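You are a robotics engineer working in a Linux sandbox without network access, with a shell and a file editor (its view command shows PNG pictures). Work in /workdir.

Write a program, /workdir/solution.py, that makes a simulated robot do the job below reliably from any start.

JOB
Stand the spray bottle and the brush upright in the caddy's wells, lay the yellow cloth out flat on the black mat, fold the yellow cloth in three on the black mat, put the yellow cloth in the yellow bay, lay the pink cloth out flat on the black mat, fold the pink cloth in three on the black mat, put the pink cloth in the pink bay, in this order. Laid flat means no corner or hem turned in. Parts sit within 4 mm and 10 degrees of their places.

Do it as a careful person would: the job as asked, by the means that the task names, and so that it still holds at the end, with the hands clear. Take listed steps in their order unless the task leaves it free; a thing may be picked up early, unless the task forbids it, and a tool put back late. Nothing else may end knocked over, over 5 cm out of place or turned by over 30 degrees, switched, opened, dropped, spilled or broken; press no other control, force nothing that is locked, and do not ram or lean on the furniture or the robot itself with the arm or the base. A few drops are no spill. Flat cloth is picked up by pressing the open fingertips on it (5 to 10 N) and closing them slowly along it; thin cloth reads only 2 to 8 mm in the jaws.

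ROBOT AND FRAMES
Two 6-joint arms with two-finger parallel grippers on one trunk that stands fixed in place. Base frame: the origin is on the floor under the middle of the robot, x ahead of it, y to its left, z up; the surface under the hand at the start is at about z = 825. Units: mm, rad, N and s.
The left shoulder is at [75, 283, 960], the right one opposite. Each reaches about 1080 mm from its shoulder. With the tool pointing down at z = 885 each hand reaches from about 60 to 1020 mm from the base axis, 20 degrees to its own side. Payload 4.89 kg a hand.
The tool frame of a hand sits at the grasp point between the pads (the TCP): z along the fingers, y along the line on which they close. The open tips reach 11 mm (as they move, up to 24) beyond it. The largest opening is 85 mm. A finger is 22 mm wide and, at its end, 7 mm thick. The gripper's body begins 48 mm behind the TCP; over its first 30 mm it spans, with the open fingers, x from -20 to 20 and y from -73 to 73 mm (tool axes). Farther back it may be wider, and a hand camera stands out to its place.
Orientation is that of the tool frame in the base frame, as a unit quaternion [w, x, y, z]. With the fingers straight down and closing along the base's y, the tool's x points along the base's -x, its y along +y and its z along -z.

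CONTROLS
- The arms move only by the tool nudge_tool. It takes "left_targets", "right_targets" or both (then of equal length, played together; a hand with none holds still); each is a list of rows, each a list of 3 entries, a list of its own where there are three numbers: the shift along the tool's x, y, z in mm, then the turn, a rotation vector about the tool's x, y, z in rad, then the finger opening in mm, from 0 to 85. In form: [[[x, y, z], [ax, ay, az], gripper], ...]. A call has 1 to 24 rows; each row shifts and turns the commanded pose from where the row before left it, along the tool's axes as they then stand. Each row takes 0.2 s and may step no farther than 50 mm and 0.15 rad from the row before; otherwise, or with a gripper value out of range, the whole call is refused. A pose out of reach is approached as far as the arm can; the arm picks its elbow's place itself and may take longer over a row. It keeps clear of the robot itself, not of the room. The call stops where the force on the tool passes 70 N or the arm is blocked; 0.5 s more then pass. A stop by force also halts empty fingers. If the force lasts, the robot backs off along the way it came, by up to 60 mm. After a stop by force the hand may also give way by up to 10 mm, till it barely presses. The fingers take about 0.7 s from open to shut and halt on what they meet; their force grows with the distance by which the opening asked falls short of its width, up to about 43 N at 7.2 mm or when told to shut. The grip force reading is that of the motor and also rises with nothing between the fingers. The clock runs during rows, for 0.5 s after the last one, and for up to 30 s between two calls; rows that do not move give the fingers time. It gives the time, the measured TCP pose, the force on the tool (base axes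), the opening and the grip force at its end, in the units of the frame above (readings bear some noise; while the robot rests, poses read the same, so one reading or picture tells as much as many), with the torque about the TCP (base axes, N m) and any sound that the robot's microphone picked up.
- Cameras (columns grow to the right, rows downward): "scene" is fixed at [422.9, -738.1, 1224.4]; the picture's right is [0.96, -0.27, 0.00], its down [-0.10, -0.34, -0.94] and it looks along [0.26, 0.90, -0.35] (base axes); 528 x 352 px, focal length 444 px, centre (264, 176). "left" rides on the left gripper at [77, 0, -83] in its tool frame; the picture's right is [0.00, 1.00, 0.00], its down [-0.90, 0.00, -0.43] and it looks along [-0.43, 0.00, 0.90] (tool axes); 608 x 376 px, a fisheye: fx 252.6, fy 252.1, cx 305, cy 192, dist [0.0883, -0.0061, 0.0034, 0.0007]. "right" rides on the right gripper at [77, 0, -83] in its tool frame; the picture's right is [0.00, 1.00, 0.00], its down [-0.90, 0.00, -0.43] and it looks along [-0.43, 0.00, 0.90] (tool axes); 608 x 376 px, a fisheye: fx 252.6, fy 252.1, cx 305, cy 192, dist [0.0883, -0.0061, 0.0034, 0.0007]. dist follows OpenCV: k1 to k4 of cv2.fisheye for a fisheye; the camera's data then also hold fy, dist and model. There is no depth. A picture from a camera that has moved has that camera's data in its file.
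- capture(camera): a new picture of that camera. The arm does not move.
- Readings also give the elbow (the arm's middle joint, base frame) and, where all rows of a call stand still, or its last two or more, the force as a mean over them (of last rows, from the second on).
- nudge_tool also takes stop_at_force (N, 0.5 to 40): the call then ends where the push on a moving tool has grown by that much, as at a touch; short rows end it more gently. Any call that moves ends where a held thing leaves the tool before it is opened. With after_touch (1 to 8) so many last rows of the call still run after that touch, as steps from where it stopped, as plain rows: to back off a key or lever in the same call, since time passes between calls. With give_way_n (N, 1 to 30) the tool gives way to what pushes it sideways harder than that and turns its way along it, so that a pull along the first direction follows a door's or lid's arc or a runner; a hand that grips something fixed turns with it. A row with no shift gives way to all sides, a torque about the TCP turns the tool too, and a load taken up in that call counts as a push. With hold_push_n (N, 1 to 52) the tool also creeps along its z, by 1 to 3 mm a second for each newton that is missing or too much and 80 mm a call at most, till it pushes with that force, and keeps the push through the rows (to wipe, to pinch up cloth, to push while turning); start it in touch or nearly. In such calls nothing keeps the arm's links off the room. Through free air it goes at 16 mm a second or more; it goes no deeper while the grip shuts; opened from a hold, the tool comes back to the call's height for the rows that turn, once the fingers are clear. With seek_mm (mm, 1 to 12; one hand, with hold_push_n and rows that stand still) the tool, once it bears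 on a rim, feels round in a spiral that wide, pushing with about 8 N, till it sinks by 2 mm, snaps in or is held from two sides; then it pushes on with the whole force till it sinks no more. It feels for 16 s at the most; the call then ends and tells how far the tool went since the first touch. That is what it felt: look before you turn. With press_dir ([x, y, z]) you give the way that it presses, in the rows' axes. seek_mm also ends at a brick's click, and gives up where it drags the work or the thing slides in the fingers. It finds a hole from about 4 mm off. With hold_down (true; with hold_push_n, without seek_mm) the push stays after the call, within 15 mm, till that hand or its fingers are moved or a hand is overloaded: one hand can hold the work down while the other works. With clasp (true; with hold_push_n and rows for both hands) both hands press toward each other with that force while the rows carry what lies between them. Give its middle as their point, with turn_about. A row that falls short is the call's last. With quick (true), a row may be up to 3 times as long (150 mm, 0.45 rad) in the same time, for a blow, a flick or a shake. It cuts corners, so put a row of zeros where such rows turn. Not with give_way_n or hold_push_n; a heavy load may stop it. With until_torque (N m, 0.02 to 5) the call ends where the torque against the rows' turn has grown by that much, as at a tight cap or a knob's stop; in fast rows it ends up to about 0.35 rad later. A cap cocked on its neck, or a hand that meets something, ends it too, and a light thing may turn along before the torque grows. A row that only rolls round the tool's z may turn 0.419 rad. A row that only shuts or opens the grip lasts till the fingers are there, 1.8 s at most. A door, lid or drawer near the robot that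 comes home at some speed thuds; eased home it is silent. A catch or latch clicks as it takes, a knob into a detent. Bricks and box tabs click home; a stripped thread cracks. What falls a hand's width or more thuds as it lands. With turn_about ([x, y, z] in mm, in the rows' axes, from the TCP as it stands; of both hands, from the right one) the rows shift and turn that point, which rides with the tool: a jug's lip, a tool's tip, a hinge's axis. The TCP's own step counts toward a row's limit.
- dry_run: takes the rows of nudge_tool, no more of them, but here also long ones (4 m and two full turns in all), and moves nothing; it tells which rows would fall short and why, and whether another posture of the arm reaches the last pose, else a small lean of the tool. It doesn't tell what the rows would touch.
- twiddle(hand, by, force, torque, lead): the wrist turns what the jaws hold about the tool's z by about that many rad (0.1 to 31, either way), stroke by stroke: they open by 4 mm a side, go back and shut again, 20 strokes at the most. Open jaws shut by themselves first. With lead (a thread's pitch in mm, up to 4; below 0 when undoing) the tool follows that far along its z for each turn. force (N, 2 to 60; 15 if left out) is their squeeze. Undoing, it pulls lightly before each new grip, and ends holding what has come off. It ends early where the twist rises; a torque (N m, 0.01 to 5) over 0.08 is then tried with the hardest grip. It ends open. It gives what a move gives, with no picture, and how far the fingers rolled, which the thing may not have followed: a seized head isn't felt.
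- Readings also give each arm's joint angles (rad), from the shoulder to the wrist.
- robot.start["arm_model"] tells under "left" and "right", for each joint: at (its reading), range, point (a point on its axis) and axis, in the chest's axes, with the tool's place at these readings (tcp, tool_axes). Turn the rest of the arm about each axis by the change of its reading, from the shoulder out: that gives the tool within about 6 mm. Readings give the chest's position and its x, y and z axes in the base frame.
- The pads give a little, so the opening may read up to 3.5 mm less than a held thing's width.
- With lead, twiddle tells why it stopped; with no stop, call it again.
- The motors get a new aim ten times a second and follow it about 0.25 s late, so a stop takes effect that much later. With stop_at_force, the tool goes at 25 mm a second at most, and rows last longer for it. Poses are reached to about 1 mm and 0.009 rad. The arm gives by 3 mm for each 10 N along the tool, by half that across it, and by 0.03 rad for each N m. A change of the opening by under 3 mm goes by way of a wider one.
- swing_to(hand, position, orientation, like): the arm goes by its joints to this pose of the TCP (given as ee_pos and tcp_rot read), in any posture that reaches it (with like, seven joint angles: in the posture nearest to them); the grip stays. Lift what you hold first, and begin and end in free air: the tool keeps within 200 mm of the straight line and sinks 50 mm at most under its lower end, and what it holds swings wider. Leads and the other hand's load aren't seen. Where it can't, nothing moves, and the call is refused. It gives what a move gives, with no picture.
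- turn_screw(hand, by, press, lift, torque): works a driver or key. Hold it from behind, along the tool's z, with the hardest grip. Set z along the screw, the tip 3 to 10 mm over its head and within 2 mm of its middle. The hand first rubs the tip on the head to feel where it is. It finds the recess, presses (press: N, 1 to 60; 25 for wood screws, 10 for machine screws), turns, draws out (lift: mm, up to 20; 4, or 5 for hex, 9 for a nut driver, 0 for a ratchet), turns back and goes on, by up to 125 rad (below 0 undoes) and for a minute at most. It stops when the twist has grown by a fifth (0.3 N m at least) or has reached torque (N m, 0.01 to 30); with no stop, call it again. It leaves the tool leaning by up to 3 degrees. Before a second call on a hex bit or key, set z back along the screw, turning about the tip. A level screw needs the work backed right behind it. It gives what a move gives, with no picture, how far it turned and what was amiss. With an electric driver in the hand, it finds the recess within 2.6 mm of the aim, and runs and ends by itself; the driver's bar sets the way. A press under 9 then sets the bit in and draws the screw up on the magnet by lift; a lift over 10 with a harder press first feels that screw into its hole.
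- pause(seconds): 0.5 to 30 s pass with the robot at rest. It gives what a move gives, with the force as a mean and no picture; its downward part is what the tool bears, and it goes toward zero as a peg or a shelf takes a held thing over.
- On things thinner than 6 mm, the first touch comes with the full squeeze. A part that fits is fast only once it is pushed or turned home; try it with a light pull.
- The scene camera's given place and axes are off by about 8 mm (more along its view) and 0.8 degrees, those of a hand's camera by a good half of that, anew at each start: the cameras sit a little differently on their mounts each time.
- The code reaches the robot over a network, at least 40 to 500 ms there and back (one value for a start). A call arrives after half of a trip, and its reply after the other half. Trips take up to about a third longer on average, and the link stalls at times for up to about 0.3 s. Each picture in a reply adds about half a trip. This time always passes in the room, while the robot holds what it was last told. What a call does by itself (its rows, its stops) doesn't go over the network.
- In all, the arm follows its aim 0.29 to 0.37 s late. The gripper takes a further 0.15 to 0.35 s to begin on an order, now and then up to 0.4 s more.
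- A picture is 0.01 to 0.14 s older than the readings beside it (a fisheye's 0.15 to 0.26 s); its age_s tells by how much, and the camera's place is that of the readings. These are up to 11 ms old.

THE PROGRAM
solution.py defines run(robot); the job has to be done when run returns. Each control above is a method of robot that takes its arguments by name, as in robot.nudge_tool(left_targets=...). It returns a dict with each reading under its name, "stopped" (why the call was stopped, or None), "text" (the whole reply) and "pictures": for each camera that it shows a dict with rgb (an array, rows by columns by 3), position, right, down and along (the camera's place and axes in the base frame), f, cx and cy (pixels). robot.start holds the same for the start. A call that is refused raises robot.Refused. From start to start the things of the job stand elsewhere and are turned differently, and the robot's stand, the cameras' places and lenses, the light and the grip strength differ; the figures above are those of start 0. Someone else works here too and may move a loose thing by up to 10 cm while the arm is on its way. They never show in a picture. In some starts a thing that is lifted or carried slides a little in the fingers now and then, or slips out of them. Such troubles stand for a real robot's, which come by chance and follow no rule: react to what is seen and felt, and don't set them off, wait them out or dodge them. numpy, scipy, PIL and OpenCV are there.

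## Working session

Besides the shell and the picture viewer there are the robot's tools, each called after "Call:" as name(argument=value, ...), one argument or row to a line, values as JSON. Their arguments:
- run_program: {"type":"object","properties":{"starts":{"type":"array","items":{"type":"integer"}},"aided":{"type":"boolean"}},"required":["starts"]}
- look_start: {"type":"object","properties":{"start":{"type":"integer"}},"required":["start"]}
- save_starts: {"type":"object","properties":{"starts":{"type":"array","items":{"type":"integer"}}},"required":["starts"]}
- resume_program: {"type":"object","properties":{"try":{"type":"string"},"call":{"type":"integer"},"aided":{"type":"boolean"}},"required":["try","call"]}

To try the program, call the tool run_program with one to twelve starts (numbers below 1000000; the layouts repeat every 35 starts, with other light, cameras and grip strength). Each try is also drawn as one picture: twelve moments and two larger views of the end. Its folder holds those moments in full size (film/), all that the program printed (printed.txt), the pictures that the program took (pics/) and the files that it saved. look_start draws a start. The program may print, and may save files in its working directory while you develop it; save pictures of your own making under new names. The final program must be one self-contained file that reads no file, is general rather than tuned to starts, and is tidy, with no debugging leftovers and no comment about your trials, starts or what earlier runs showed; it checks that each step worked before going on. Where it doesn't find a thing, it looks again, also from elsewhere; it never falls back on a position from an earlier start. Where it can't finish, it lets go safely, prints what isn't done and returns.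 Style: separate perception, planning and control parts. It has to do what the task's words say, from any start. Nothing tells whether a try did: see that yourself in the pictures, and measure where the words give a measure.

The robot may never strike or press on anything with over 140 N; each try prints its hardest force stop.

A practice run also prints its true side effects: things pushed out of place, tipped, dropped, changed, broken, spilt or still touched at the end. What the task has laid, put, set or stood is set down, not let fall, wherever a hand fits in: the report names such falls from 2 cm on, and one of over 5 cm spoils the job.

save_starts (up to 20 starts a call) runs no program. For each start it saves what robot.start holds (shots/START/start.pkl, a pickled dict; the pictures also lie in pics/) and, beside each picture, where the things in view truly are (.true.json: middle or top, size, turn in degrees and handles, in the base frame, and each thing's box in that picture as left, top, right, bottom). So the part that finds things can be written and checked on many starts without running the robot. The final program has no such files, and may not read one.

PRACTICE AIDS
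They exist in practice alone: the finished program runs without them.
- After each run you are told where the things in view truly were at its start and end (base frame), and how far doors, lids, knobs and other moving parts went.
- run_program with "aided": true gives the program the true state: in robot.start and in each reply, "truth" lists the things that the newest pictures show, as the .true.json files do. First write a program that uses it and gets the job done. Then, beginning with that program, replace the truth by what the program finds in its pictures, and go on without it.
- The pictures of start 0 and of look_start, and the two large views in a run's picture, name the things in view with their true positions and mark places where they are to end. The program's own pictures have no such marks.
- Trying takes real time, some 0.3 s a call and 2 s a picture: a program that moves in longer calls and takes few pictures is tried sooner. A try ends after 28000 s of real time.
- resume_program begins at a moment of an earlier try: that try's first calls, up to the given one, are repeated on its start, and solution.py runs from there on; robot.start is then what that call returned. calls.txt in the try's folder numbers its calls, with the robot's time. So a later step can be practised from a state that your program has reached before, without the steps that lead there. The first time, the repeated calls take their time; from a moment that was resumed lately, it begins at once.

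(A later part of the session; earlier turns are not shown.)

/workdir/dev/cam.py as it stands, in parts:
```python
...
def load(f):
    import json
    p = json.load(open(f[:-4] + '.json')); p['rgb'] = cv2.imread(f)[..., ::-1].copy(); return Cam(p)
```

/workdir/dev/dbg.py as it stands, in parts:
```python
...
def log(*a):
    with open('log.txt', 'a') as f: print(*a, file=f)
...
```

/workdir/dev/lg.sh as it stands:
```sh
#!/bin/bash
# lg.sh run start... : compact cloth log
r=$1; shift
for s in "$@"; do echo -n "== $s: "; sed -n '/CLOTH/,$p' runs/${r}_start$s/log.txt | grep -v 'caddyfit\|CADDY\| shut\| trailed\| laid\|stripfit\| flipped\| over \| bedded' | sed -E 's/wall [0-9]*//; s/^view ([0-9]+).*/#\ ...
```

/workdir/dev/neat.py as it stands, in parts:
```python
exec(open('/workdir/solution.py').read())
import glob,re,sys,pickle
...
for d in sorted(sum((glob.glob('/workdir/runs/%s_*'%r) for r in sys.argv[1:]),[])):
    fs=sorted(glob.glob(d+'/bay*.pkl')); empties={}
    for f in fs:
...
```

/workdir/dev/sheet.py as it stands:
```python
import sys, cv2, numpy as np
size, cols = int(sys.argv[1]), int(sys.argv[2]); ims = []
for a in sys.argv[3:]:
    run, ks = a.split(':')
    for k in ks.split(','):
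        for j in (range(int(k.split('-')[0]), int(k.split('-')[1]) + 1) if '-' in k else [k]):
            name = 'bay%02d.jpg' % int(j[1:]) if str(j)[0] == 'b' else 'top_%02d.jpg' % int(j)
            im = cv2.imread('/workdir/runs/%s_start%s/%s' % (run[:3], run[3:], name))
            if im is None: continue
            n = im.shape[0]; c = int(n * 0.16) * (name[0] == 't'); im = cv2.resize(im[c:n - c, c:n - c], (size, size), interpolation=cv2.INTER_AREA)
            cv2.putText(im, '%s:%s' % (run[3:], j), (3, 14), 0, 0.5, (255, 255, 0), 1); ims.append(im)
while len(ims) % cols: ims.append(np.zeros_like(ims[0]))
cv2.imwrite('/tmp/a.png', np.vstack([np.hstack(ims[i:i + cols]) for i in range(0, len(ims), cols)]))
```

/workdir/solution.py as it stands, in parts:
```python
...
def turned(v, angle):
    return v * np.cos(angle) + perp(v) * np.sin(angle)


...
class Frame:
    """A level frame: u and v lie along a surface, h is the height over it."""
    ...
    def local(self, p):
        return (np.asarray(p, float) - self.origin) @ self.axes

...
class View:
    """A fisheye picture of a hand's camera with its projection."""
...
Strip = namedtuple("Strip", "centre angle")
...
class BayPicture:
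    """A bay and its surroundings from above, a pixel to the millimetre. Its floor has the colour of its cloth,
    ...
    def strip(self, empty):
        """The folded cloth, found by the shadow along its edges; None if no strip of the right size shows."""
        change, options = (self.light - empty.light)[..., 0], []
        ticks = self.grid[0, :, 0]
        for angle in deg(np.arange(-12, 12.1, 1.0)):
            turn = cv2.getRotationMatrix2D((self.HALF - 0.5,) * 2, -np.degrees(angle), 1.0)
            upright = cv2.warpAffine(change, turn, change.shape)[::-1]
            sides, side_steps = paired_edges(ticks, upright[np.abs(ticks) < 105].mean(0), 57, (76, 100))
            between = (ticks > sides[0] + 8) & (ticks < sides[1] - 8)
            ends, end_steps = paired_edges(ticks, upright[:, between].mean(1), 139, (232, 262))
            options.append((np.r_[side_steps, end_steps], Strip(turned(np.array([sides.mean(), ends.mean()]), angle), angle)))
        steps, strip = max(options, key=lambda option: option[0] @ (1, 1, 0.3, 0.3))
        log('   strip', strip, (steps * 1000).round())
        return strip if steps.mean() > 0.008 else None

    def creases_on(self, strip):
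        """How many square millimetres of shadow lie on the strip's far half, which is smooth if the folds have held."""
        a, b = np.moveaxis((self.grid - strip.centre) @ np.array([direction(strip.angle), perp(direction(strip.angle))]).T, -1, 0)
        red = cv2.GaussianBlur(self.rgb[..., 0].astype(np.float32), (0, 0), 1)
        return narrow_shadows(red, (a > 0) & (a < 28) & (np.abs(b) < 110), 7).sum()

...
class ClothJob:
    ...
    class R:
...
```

View /tmp/a.png

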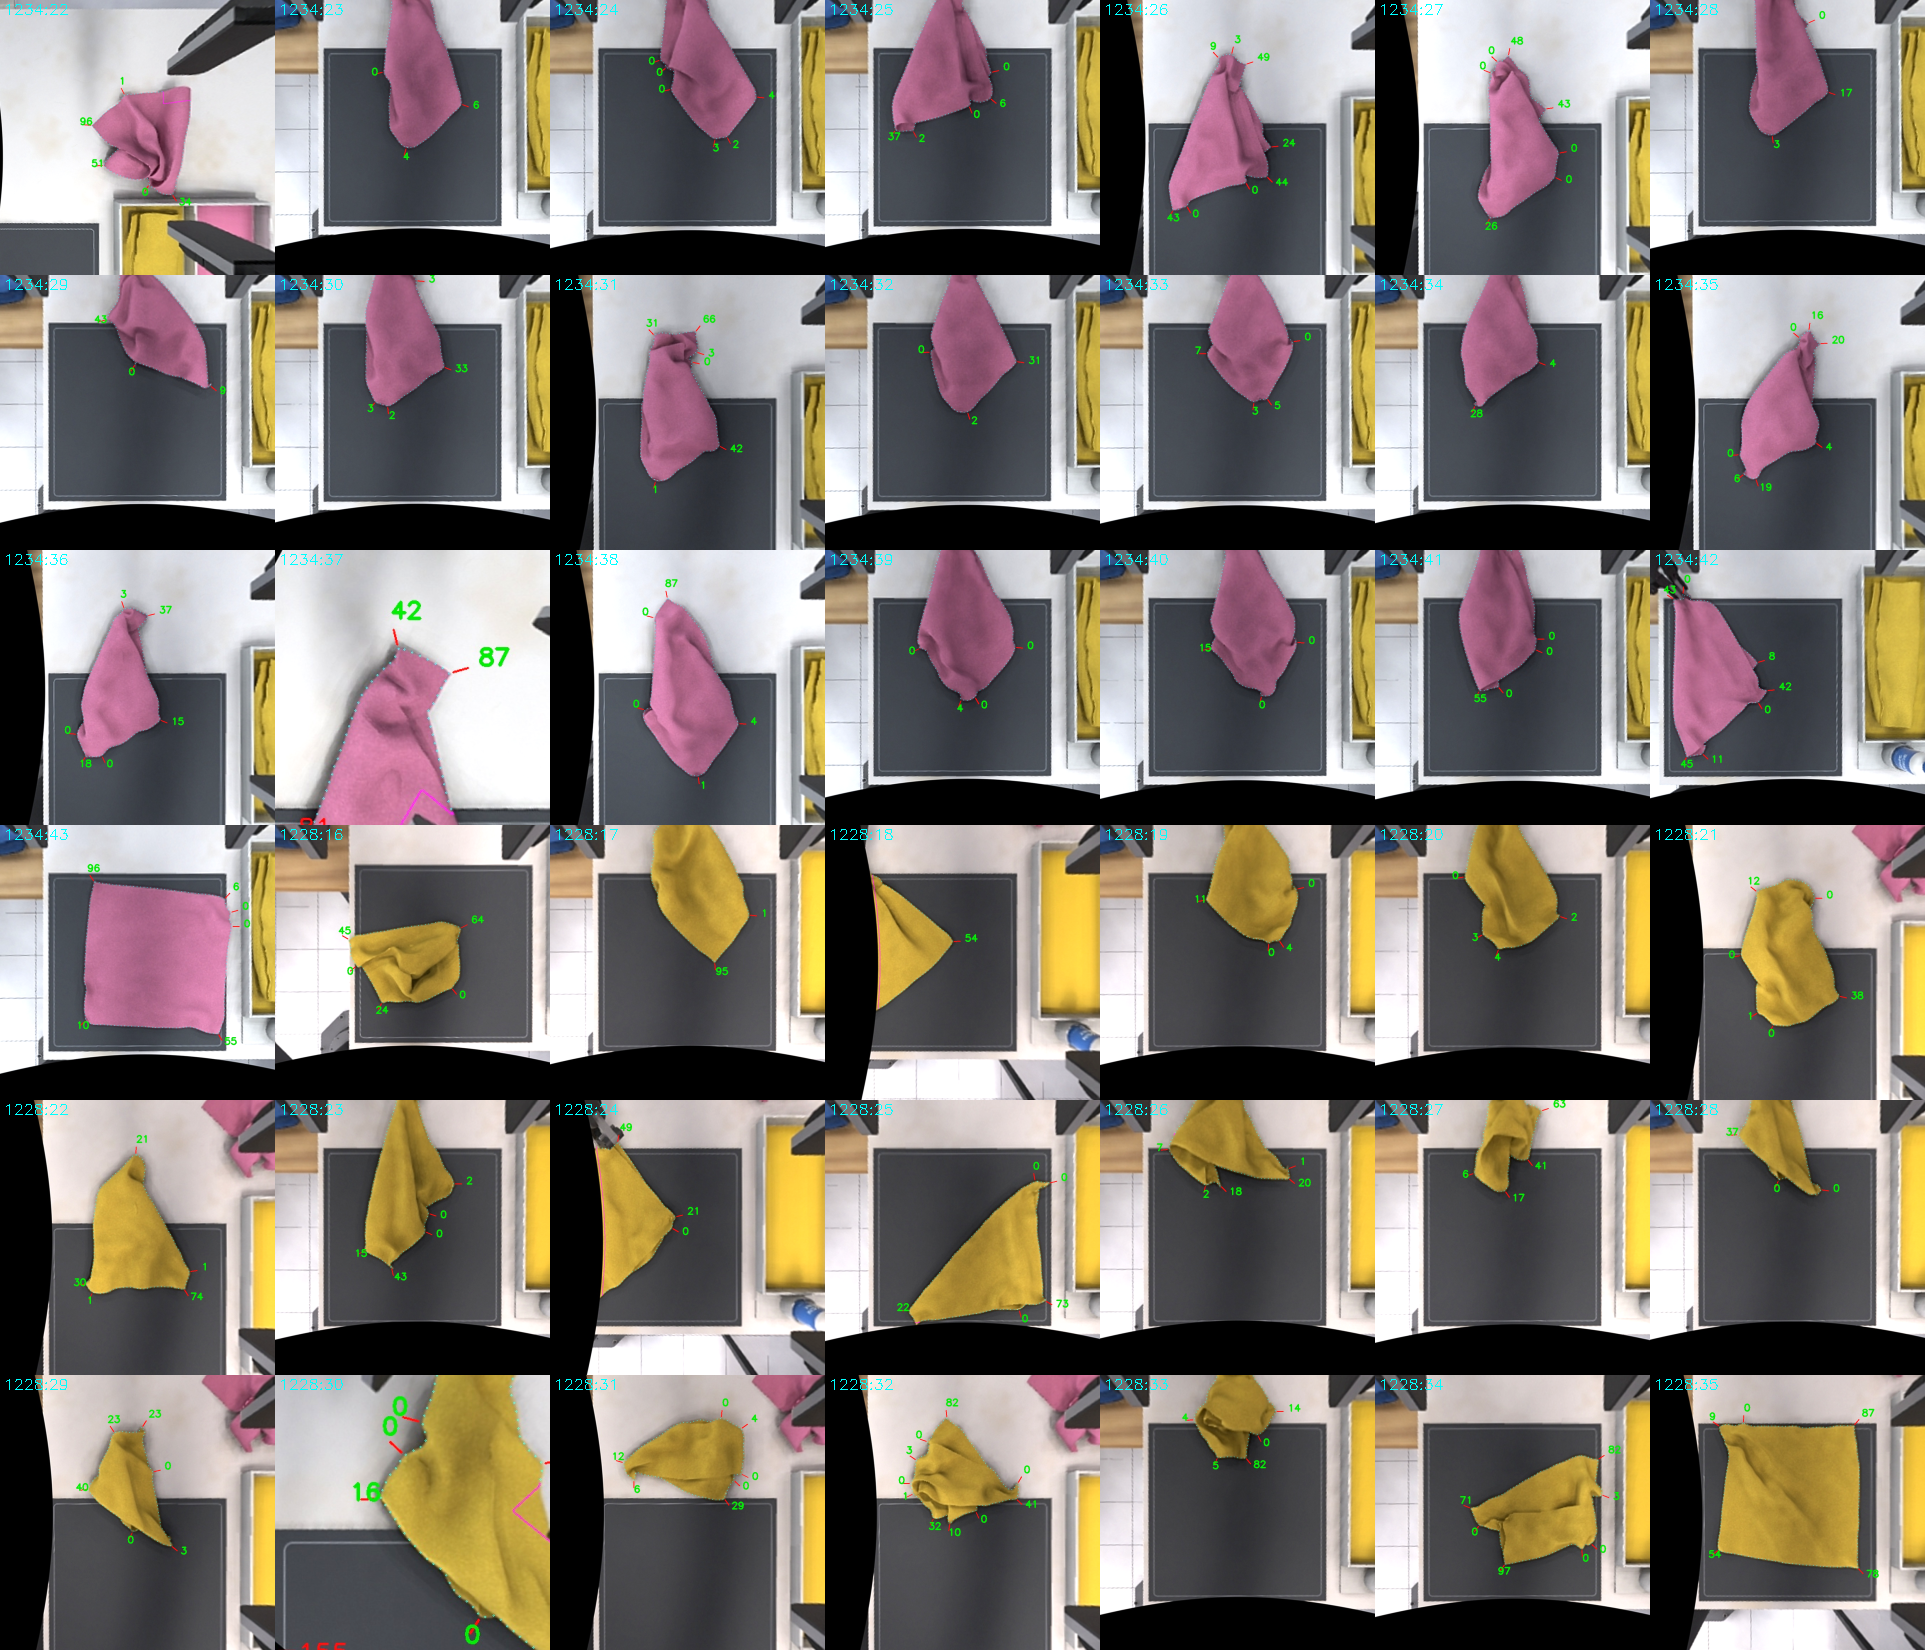

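```bash
cd /workdir && cat > dev/lays.py <<'E'
import glob,re,sys
for d in sorted(sum((glob.glob('/workdir/runs/%s_*'%r) for r in sys.argv[1:]),[])):
    out=[];last=None;n=0;t=0
    for l in open(d+'/log.txt'):
        w=l.split()
        if not w: continue
        m=re.search(r' t ([\d.]+)',l)
        if m: t=float(m[1])
        if w[0]=='view': n=int(w[1])
        if w[0]=='CLOTH': out.append('\n  %s %s:'%(d[14:17]+d[-4:],w[1][0])); t0=t
        elif w[0]=='ONE': out.append('#%d O%s'%(n,re.search(r'\] (\S+)',l)[1][1:])); last=1
        elif w[0] in('DIAG','SECOND'): m=re.search(r'\] (\S+) d (\d+)',l); out.append('%s%s/%s'%(w[0][0],m[1][1:],m[2])); last=1
        elif w[0]=='HEM': out.append('#%d H'%n); last=1
        elif w[0]=='RETRY': last=1
        elif w[0]=='pinched' and last: out.append('('+','.join(re.findall(r' w([\d.]+)',l))+')'); last=None
        elif w[0]=='trailed': out.append('t')
        elif w[0]=='taut': out.append('T'+w[1])
        elif w[0]=='BOX': out.append('b'+re.search(r' A (\S+)',l)[1][1:4])
        elif w[0]=='FLAT': out.append('FLAT@%d'%(t-t0))
        elif w[0] in('OPEN','FETCH','LAYBACK'): out.append(w[0])
        elif w[0]=='PASS': break
    print(' '.join(out).replace(' (','('),end='')
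print()
E
python3 dev/lays.py 025 026 | cut -c1-420
```

```text
  0251215 y: #5 O.6(2.9) t D.67/216(2.6) T245 S.95/191(2.8) T197 b.86 b.98 b.99 b.00 FLAT@145 OPEN #14 H(0.5,2.5)(3.9) T182 #16 O.46(2.6) t D.93/218(2.4) T244 S.93/175(3.0) T171 #19 H(0.8,4.1)(2.9) T204 #21 H(0.1,4.0)(2.7) T131 b.80 #23 O.88(2.6) t D.44/230(2.4) T241 S.79/197(2.4) T206 b.91 b.93 b.95 b.89 b.90 b.95 b.95 b.97 b.98 b.98 #35 H(2.0,2.5) T209 b.86 #36 O.73(2.3) t D.88/199(7.3) T211 S.11/172(3.5) T175 #40 
  0251215 y: #42 O.66(2.7) t D.42/261(3.3) T249 t t #47 O.36(2.7) t #48 O.42(2.9) t #49 O.7(1.9) t D.64/281(2.4) T249 S0.03/163(2.0) T180 b.96 b.96 b.96 b.96 #59 H(2.5,2.8) T207 b.95 b.91 b.95 b.96 #63 H(0.1,2.6)(2.3) T189 b.97 b.95 b.95 #67 H(1.5,2.1) T208 b.97 b.94 b.94 FLAT@506 
  0251215 p: 
  0251215 p: 
  0251215 p:
  0251216 y: #5 O.6(2.5) t D.5/214(2.1) T228 S.78/150(1.9) T161 #8 H(1.9,2.9) T160 b.85 #9 H(1.8,2.3) T205 b.98 b.99 FLAT@178 
  0251216 p: #16 O.92(2.9) t D.48/234(2.2) T247 S.91/199(1.8) T194 b.99 b.01 FLAT@98
  0251217 y: #9 O.65(2.2) t D.67/228(3.0) T252 S.95/192(2.7) T202 b.90 b.99 b.00 b.00 FLAT@165 
  0251217 p: #19 O.84(2.4) t t D.71/246(2.9) T248 S.87/198(2.9) T209 b.98 b.01 FLAT@113
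  0251218 y: #5 O.65(3.0) t S.5/159(1.9) T163 b.80 b.87 b.72 #10 H(0.0,2.1) 
  0251218 y: #12 O.52(2.3) t D.67/242(2.6) T246 S.86/192(2.5) T200 b.96 b.97 b.98 FLAT@126 
  0251218 p: #21 O.9(2.3) t D.63/240(3.3) T248 S.96/201(2.6) T199 b.96 b.00 FLAT@105 OPEN #28 H(2.5,0.0)(2.4) T210 b.82 #31 H(2.6,4.3) T184 b.89 b.98 b.85 b.89 b.94 b.98 b.97 b.98 b.97 #40 O.92(2.1) t D.98/278(2.0) T249 t D.51/249(2.3) T251 S0.0/178(3.7) T185 #46 O.85(2.4) t D.43/217(2.1) T251 S.09/181(2.8) T195 b.96 b.94 b.94 b.94 b.96 #54 O.91(2.3) t D.79/267(2.8) T251 t D.96/242(2.4) T248 S.01/182(2.6) T194 b.96 b
  0251219 y: #5 O.61(2.9) t D.57/237(0.6)(2.6) T242 S.95/182(2.4) T199 b.95 b.97 FLAT@147 LAYBACK 
  0251219 p: #15 O.73(3.0) t D.92/237(2.8) T249 S.96/199(2.2) T204 b.98 b.00 FLAT@109 OPEN #22 H(2.3,2.5) T208 #23 O.92(2.5) t t D.89/210(2.3) T249 S.73/177(3.0) T192 b.87 b.98 b.95 b.97 FLAT@373
  0251220 y: #5 O.61(2.8) t D.73/226(2.5) T251 S.78/179(2.0) T194 b.94 b.00 b.01 FLAT@141 
  0251220 p: #14 O.72(1.1) t #16 O.59(2.1) t D.95/260(1.9) T250 S.17/175(2.2) T191 b.00 b.92 b.92 b.97 b.97 b.99 FLAT@182
  0251221 y: #5 O.63(2.4) t D.68/207(1.0) T237 S.95/174(1.9) T193 b.89 b.98 b.98 b.99 FLAT@169 
  0251221 p: #15 O.81(3.1) t t t #19 H(2.3,2.3) T208 #20 H(2.1,1.7) T189 b.92 b.97 b.92 b.97 b.97 b.99 FLAT@231
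  0251222 y: #5 O.64(2.4) t D.66/215(2.3) T244 S.97/165(2.4) T184 b.81 b.96 b.97 b.98 FLAT@147 
  0251222 p: #15 O.83(2.3) t D.76/205(2.7) T230 S.96/151(2.2) T161 b.83 b.96 b.98 b.00 FLAT@118
  0251223 y: #5 O.63(2.6) t D.63/232(3.0) T247 S.91/185(2.0) T206 b.88 b.93 b.92 b.88 b.90 b.98 FLAT@186 
  0251223 p: #17 O.86(2.1) t D.64/239(2.2) T249 S.94/171(2.1) T185 b.95 b.99 FLAT@113 OPEN #23 H(2.8,1.7) T209 b.97 b.00 b.01 FLAT@205
  0251224 y: #5 O.6(2.3) t D.6/235(2.5) T250 S.93/185(2.4) T189 b.93 b.00 b.99 b.01 FLAT@151 OPEN T205 #14 H(2.9,2.8) T210 #15 H(1.9,0.0)(3.0) T136 #17 O.97(2.1) t D.96/267(1.8) T248 S.63/182(1.6) T207 b.84 #20 H(2.6,2.5) T200 b.94 b.96 b.95 b.98 b.98 b.99 FLAT@490 OPEN #29 O.94(2.6) t D.48/216(2.8) T249 S.8/198(2.3) T197 #32 O.94(1.9) t t D.4/236(2.1) T248 #36 O.46(4.0) t t S.71/201(2.0) T208 #39 O.33(2.4) t #40 O.4
  0251224 p: #50 O.93(2.1) t D.57/250(2.8) T249 t t #55 O.0(7.5) t #56 H(3.6,3.4) T123 #57 O.65(1.7) t D.75/238(1.6) T248 S.84/190(1.8) T205 b.92 b.95 b.96 b.98 b.98 b.91 b.93 #69 H(1.3,2.9) T198 
  0251224 p: 
  0251224 p:
  0251225 y: #5 O.64(3.0) t D.66/219(2.7) T249 S.97/172(2.6) T195 b.88 b.97 b.98 FLAT@152 
  0251225 p: #15 O.87(2.8) t D.65/234(2.4) T249 S.99/198(1.4) T209 b.84 b.00 b.01 FLAT@127
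  0251226 y: #5 O.66(3.2) t D.73/215(2.8) T249 S.89/168(2.1) T178 b.85 b.98 b.99 FLAT@148 
  0251226 p: #14 O.85(2.7) t t D.81/226(2.2) T248 S.95/197(2.3) T207 b.99 FLAT@108 FETCH #22 O.0(0.0) 
  0251226 p: 
  0251226 p:
  0261227 y: #5 O.61(2.4) t D.68/243(2.4) T248 S.6/190(1.9) T190 b.94 b.00 FLAT@125 
  0261227 p: #15 O.88(2.9) t D.85/253(2.9) T249 S.96/198(2.5) T196 b.95 b.00 FLAT@100 OPEN #22 H(1.5,2.1) T209 b.99 b.99 b.01 FLAT@194
  0261228 y: #5 O.61(2.4) t D.46/222(1.4) T249 S.98/186(2.4) T195 b.94 b.99 b.99 FLAT@146 FETCH #16 O.6(2.5) t D.95/221(2.1) T242 t t #21 O.37(1.9) t #22 O.72(1.6) t D.42/272(2.3) T252 S.19/163(2.5) T166 #25 O.71(3.2) t t t #29 O.39(0.0)(2.6) t #31 O.28(3.0) t #32 O.8(2.6) t S.79/129(1.9) T150 #34 H(1.5,2.8) T196 b.90 b.98 b.98 FLAT@818 
  0261228 p: #43 O.89(2.0) t D.75/272(2.7) T250 t D.95/273(2.5) T249 S.96/198(1.6) T194 
  0261228 p: 
  0261228 p: 
  0261228 p: 
  0261228 p:
  0261229 y: #5 O.61(3.0) t D.64/224(1.8) T232 S.98/147(2.0) T175 #8 O.88(0.1)(2.5) t D.81/239(2.2) T248 S.01/153(1.0) T208 #12 O.87(1.4) t #13 O.6(1.5) t t t #17 O.21(5.0) t #18 O.38(3.0) t #19 O.46(2.2) t S.82/189(2.1) T198 b.82 #21 O.53(4.0) t t t #25 O.4(4.5) t #26 O.72(3.9) t t t S.61/145(2.0) T165 #31 O.28(3.1) t #32 O.0(2.6) t #33 O.46(2.4) t t t #37 O.79(3.3) t t t #41 O.41(3.9) t #42 O.59(3.5) t t t #46 O.0(
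  0261229 y: 
  0261229 y: 
  0261229 y: 
  0261229 y:
  0261230 y: #5 O.59(2.7) t D.54/211(2.2) T247 S.98/166(2.5) T181 b.84 b.92 b.94 b.97 b.98 b.98 FLAT@172 
  0261230 p: #19 O.88(2.3) t D.84/254(2.3) T249 S.97/177(1.8) T191 b.94 b.99 FLAT@100
  0261231 y: #5 O.61(2.8) t t t S.91/134(0.0)(2.1) T150 #10 O.92(2.2) t D.76/264(3.0) T250 S.85/191(0.2)(0.2) t D.8/247(2.0) T252 S.84/200(0.2)(3.2) T208 #17 O.62(2.7) t t t S.78/179(1.3) T182 b.95 b.00 FLAT@385 
  0261231 p: #28 O.77(2.3) t D.82/255(2.1) T249 S.96/198(2.3) T202 b.97 b.01 FLAT@105
  0261232 y: #5 O.64(2.9) t D.76/224(2.2) T247 S.87/177(2.3) T193 b.95 b.99 FLAT@121 
  0261232 p: #15 O.92(2.4) t D.41/254(2.9) T248 S.98/201(1.7) T204 b.97 FLAT@87
  0261233 y: #5 O.68(2.1) t D.65/234(2.6) T247 S.96/183(2.3) T199 b.90 b.98 b.99 b.00 FLAT@164 
  0261233 p: #17 O.88(2.5) t D.55/233(1.6) T249 S.98/150(2.1) T168 #20 H(2.6,2.1) T193 b.95 b.99 b.00 FLAT@161 LAYBACK
  0261234 y: #5 O.61(2.8) t D.74/250(2.1) T249 S.96/187(2.6) T186 b.86 b.94 b.93 b.95 b.95 b.93 b.93 #14 H(2.5,1.9) T205 b.98 b.00 FLAT@255 
  0261234 p: #22 O.94(2.1) t t t #26 O.42(3.4) t #27 O.47(3.3) t t t #31 O.65(3.0) t t t #35 O.0(9.6) t #36 O.3(0.6)(2.8) t #38 O.82(2.0) t t t D.5/227(3.5) T247 S.39/198(2.5) T204 b.95 b.93 b.97 b.97 b.98 b.99 FLAT@496
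  0261235 y: #5 O.62(2.5) t t t S.61/172(2.3) T192 b.97 b.97 b.97 b.97 #12 H(2.3,2.3) T205 b.99 b.95 b.96 b.96 b.97 b.00 FLAT@237 
  0261235 p: #26 O.5(3.0) t t D.78/204(1.9) T229 S.92/136(1.9) T141 b.81 #30 H(1.8,1.6) T209 b.97 b.00 FLAT@163
  0261236 y: #5 O.64(2.6) t D.71/231(2.8) T249 S.96/178(3.0) T196 b.90 b.99 b.99 FLAT@138 
  0261236 p: #16 O.95(2.2) t D.81/258(2.5) T247 S.97/196(2.4) T207 b.96 b.00 FLAT@102
  0261237 y: #5 O.66(2.5) t D.92/211(1.4) T216 S.9/190(2.8) T196 b.98 b.96 b.96 b.96 b.97 b.00 FLAT@170 
  0261237 p: #19 O.81(2.8) t D.61/236(2.2) T246 S.92/201(2.5) T202 b.00 FLAT@91
  0261238 y: #5 O.62(3.1) t D.71/226(2.9) T246 S.89/174(2.1) T187 b.92 b.98 b.99 FLAT@129 
  0261238 p: #16 O.98(1.9) t D.96/231(5.2) T244 S.93/128(1.2) T141 b.98 b.98 b.00 FLAT@121
```

```bash
cd /workdir && cat > dev/bias.py <<'E'
src=open('/workdir/solution.py').read().replace("Strip(turned(np.array([sides.mean(), ends.mean()]), angle), angle)))","Strip(np.r_[sides, ends], angle)))")
exec(src)
import glob,re,sys,pickle
log=lambda *a:None
rows=[]
for d in sorted(sum((glob.glob('/workdir/runs/%s_*'%r) for r in sys.argv[1:]),[])):
    fs=sorted(glob.glob(d+'/bay*.pkl')); empties={}
    for f in fs:
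        vd,o,yaw,colour,t=pickle.load(open(f,'rb')); v=View.__new__(View); v.__dict__.update(vd); F=Frame(o,yaw)
        P=BayPicture(v,F)
        if colour not in empties: empties[colour]=P; continue
        if not t: continue
        c=F.local(t['centre'])
        if np.abs(c[:2]).max()>25: continue
        s=P.strip(empties[colour])
        if s is None or P.creases_on(Strip(np.array([s.centre[:2].mean(),s.centre[2:].mean()]),s.angle))>200: continue
        rows.append(np.r_[s.centre,s.angle,c[:2]])
np.save('/tmp/bias.npy',rows); R=np.array(rows); print(len(R))
for w in (0.5,0.65,0.8,0.9,1.0):
    e=R[:,5]-(w*R[:,1]+(1-w)*R[:,0]); print(w,np.median(e).round(1),e.std().round(2),np.percentile(np.abs(e-np.median(e)),[50,80,95]).round(1))
e=R[:,6]-R[:,2:4].mean(1); print('b',np.median(e),e.std(), np.percentile(R[:,1]-R[:,0],[5,25,50,75,95]))
E
python3 dev/bias.py 020 021 022 023 024
```

```text
232
0.5 -0.7 4.76 [1.8 3.4 6.2]
0.65 -12.8 4.52 [1.5 3.1 5.7]
0.8 -24.9 4.4 [1.7 3.  6. ]
0.9 -33.0 4.39 [1.7 3.2 5. ]
1.0 -40.9 4.44 [1.8 3.3 5.7]
b 0.15423520376634653 3.428186670325249 [76. 77. 79. 84. 91.]
```

```bash
cd /workdir && cat > dev/bias2.py <<'E'
src=open('/workdir/solution.py').read().replace("Strip(turned(np.array([sides.mean(), ends.mean()]), angle), angle)))","Strip(np.r_[sides, ends], angle)))")
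exec(src)
import glob,re,sys,pickle
log=lambda *a:None
T={1227:((-4,3),(-2,8)),1230:((-3,3),(-6,5)),1231:((0,1),(-3,2)),1232:((-2,3),(4,-3)),1233:((1,-1),(-2,6)),1234:((0,3),(-1,6)),1235:((-3,3),(0,-1)),1236:((2,-1),(-4,2)),1237:((-1,4),(0,0)),1238:((0,4),(-3,6))}
rows=[]
for st,tt in T.items():
    fs=sorted(glob.glob('/workdir/runs/026_start%d/bay*.pkl'%st)); empties={}; last={}
    for f in fs:
        vd,o,yaw,colour,t=pickle.load(open(f,'rb')); v=View.__new__(View); v.__dict__.update(vd); F=Frame(o,yaw)
        if colour not in empties: empties[colour]=BayPicture(v,F)
        last[colour]=(v,F)
    for colour,(x,y) in zip(('yellow','pink'),tt):
        s=BayPicture(*last[colour]).strip(empties[colour]); rows.append(np.r_[s.centre,s.angle,(x-y)*.707,(x+y)*.707]); print(st,colour[0],rows[-1])
R=np.array(rows)
for w in (0.5,0.65,0.8,0.9,1.0):
    e=R[:,5]-(w*R[:,1]+(1-w)*R[:,0]); print(w,np.median(e).round(1),e.std().round(2),np.percentile(np.abs(e-np.median(e)),[50,80,95]).round(1))
E
python3 dev/bias2.py; for d in runs/026_*; do grep -A1 -E "^ bedded" $d/log.txt >/dev/null; grep -E "^(INBAY|NUDGE|PASS| bedded)" $d/log.txt | sed -E 's/np.float64|np.int64|array|[()]//g; s/ bedded.*/B/; s/INBAY //; s/\],.*/]/; s/NUDGE/>/; s/PASS.*/P/' | tr '\n' ' '; echo; done
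```

```text
1227 y [ -39.5    39.5  -123.5   122.5     0.     -4.95   -0.71]
1227 p [ -40.5    35.5  -122.5   125.5     0.     -7.07    4.24]
1230 y [ -46.5    37.5  -125.5   124.5    -0.07   -4.24    0.  ]
1230 p [ -42.5    33.5  -124.5   124.5     0.05   -7.78   -0.71]
1231 y [ -39.5    42.5  -125.5   123.5    -0.05   -0.71    0.71]
1231 p [ -48.5    40.5  -124.5   123.5    -0.03   -3.53   -0.71]
1232 y [ -38.5    38.5  -127.5   123.5    -0.02   -3.53    0.71]
1232 p [ -37.5    47.5  -122.5   122.5     0.05    4.95    0.71]
1233 y [ -40.5    39.5  -128.5   126.5     0.      1.41    0.  ]
1233 p [ -52.5    38.5  -123.5   125.5     0.03   -5.66    2.83]
1234 y [ -45.5    39.5  -125.5   126.5    -0.05   -2.12    2.12]
1234 p [ -36.5    40.5  -122.5   128.5     0.03   -4.95    3.53]
1235 y [ -37.5    38.5  -125.5   127.5     0.     -4.24    0.  ]
1235 p [ -29.5    46.5  -125.5   125.5    -0.02    0.71   -0.71]
1236 y [ -37.5    40.5  -123.5   123.5    -0.03    2.12    0.71]
1236 p [ -42.5    35.5  -126.5   127.5     0.     -4.24   -1.41]
1237 y [ -42.5    43.5  -122.5   128.5     0.05   -3.53    2.12]
1237 p [ -42.5   37.5 -125.5  126.5    0.     0.     0. ]
1238 y [ -40.5    41.5  -122.5   121.5    -0.03   -2.83    2.83]
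1238 p [ -51.5    35.5  -121.5   123.5     0.     -6.36    2.12]
0.5 -1.5 3.02 [2.5 3.4 5.5]
0.65 -13.7 2.67 [2.1 3.3 4.8]
0.8 -26.2 2.48 [1.6 3.7 4.4]
0.9 -34.7 2.45 [1.5 3.6 4.6]
1.0 -42.6 2.5 [1.5 3.4 4.5]
B [-6.,  1.] > [ 0.5, -0.5] B [-3.5,  5. ] > [-2.5,  2.5] P [ 0. , -0.5] [-2.5,  1.5] 
B [-3. ,  0.7] B [-0.5, -1.5] P 
P 
B [-2.2, -5.9] > [-4. , -0.2] B [12.5,  6.5] > [-4.5, -0.7] P [-4.5, -0.2] [-4.5, -0.2] 
B [ 6.9, -5.6] > [ 1.5, -0.6] B [-4. ,  0.1] > [-3.5, -0.4] P [ 1.9, -1.1] [-4. , -0.4] 
B [ 6.2, -4.8] > [-0.5, -1.5] B [5.9, 8.4] > [ 5. , -0.1] P [-0., -2.] [5. , 0.3] 
B [ 3., -4.] > [ 2.5, -1. ] B [-7.6,  1.1] > [-6.5,  0.8] P [-0.5, -1. ] [-7. ,  0.8] 
B [-1.9,  1.1] B [1.4, 3.1] P [-3. ,  0.7] [1.9, 3.1] 
B [0.5, 1. ] B [ 5. , -0.5] > [ 7.5, -0.1] P [0.5, 1. ] [ 8.5, -0.1] 
B [ 2. , -0.1] B [-2.5,  0.5] P [ 2., -0.] [-3.5,  0.5] 
B [0.9, 2. ] B [-2.5,  0.5] P [0.3, 3. ] [-2.5,  0.5] 
B [ 5.5, -0.7] > [ 1., -0.] B [-4.5,  2. ] > [-5. ,  1.5] P [ 0.5, -0.5] [-8.5,  1. ] 
```

```bash
cd /workdir && grep -B3 -A4 "it sank" runs/026_start1230/log.txt | cut -c1-170 | head -14; grep -B3 -A3 "it sank" runs/026_start1236/log.txt | cut -c1-170 | head; sed -n 100,113p src/32_grips.py; for s in 1227 1231 1233 1235; do W=60 dev/lg.sh 026 $s | tr ';' '\n' | grep -E "==|FOLDED|HANG|AGAIN|OPEN|LAYB" | tr '\n' ';'; echo; done
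```

```text
 carried t 107.3 l w15.9 wall 199
   lowered [-0.5  0.3 25.6] [ 1.4  0.  -0.4] True
   pushed {} [-0.4  0.6 25.2] [-0.7  3.   4.6]
  !! SHORT stopped in row 4 (left hand): it sank and bears again, or is held from two sides; the commanded pose is now the measured one ('left', array([ 716., -303.,  889
stopped in row 4 (left hand): it sank and bears again, or is held from two sides; the commanded pose is now the measured one
   pushed {'seek_mm': 4.0} [-0.7  1.6  0.6] [-0.6 -0.4  0.1]
   caddyfit 288
CADDY [ 774.7 -153.1  829. ] -44.98
   inwell spray bottle [ 0. -1.] 0.69
 carried t 120.7 l w15.8 wall 209
   lowered [-0.6  1.1 25.8] [1.  1.3 1.3] True
   pushed {} [ 0.   1.1 24.4] [2.  0.6 5.9]
  !! SHORT stopped in row 4 (left hand): it sank and bears again, or is held from two sides; the commanded pose is now the measured one ('left', array([ 750., -339.,  888
stopped in row 4 (left hand): it sank and bears again, or is held from two sides; the commanded pose is now the measured one
   pushed {'seek_mm': 4.0} [ 1.4  1.2 -0.6] [ 0.8 -0.8  1. ]
   caddyfit 279
CADDY [ 808.4 -187.3  829. ] -45.17
    def hem(self, outline, best_side, rng):
        """The best lay that starts with pinching two sure corners of one hem; None if there is none.

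        best_side is the way toward the hem that should rather be taken, or zero.
        """
        sure, options = [corner for corner in outline.corners if corner.trust > SURE], []
        for a, b in permutations(sure, 2):
            merit = pair_merit(a.trust, b.trust, norm(a.at - b.at))
            lay = merit > 0.25 and self.lay(self.corner_pinches(LEFT, a), self.corner_pinches(RIGHT, b))
            if lay:
                liked = unit(a.at + b.at - 2 * outline.centre) @ best_side
                options.append((merit + lay.merit / 120 + 0.45 * liked + rng.uniform(0, 0.15), lay))
        return max(options, key=lambda option: option[0], default=(0, None))[1]

== 1227: CLOTH yellow;FOLDED [27.1 -21.5] [176 247] -3.6 5.1 False ;FOLDED [-15 -17.1] [86 254] -3.5 4.7 True ;HANG [6 -8] ;FOLDED [40.2 -0.7] [169 247] 2.9 15.7 False ;OPEN False;FOLDED [41.5 -10.5] [170 249] 1.2 3.4 False ;FOLDED [5.6 -9.1] [87 253] 0.1 4.1 True ;HANG [2 0] ;
== 1231: CLOTH yellow;FOLDED [24.5 2.6] [170 249] -1.8 4.6 False ;FOLDED [-15.9 5.5] [91 253] -0.1 4.1 True ;HANG [-10 -4] ;FOLDED [29.7 -5.5] [170 248] -3.4 3.3 False ;FOLDED [-7.1 -3.2] [94 251] -5.1 2.4 True ;HANG [-0 -6] ;
== 1233: CLOTH yellow;FOLDED [22.7 -9.7] [169 247] -3.5 2.9 False ;FOLDED [-20.1 -4.8] [81 253] -3.3 3.5 True ;HANG [-6 24] ;FOLDED [13.7 -3.2] [166 250] 0.8 13.7 False ;FOLDED [-28.1 -4.5] [79 252] -0.1 3.6 True ;HANG [76 -4] ;LAYBACK;AGAIN [41.1 23.1] [83 251] 7.4 6.3 True ;AGAIN [33.9 21.6] [85 252] 0.8 7.0 True ;HANG [2 26] ;
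== 1235: CLOTH yellow;FOLDED [48.9 -6.5] [167 251] 1.1 5.0 False ;FOLDED [12.3 -4.2] [87 256] 0.5 5.5 True ;AGAIN [15.9 0.9] [82 255] -2.8 7.3 True ;HANG [-4 0] ;FOLDED [26.6 -12.2] [169 249] 2.1 9.1 False ;FOLDED [-10.4 -12.1] [94 253] 0.3 5.2 True ;HANG [6 -2] ;
```

```bash
cd /workdir && python3 - <<'E'
import glob,re
out=[]
for d in sorted(glob.glob('runs/026_*')):
    ns=[]
    for l in open(d+'/log.txt'):
        if l.startswith('view'): n=int(l.split()[1])
        if l.startswith('FLAT'): ns.append(n)
    if ns: out.append('026%s:%s'%(d[-4:],','.join(map(str,ns))))
open('/tmp/args','w').write(' '.join(out))
E
python3 dev/sheet.py 240 8 $(cat /tmp/args)
```

```text
(no output)
```

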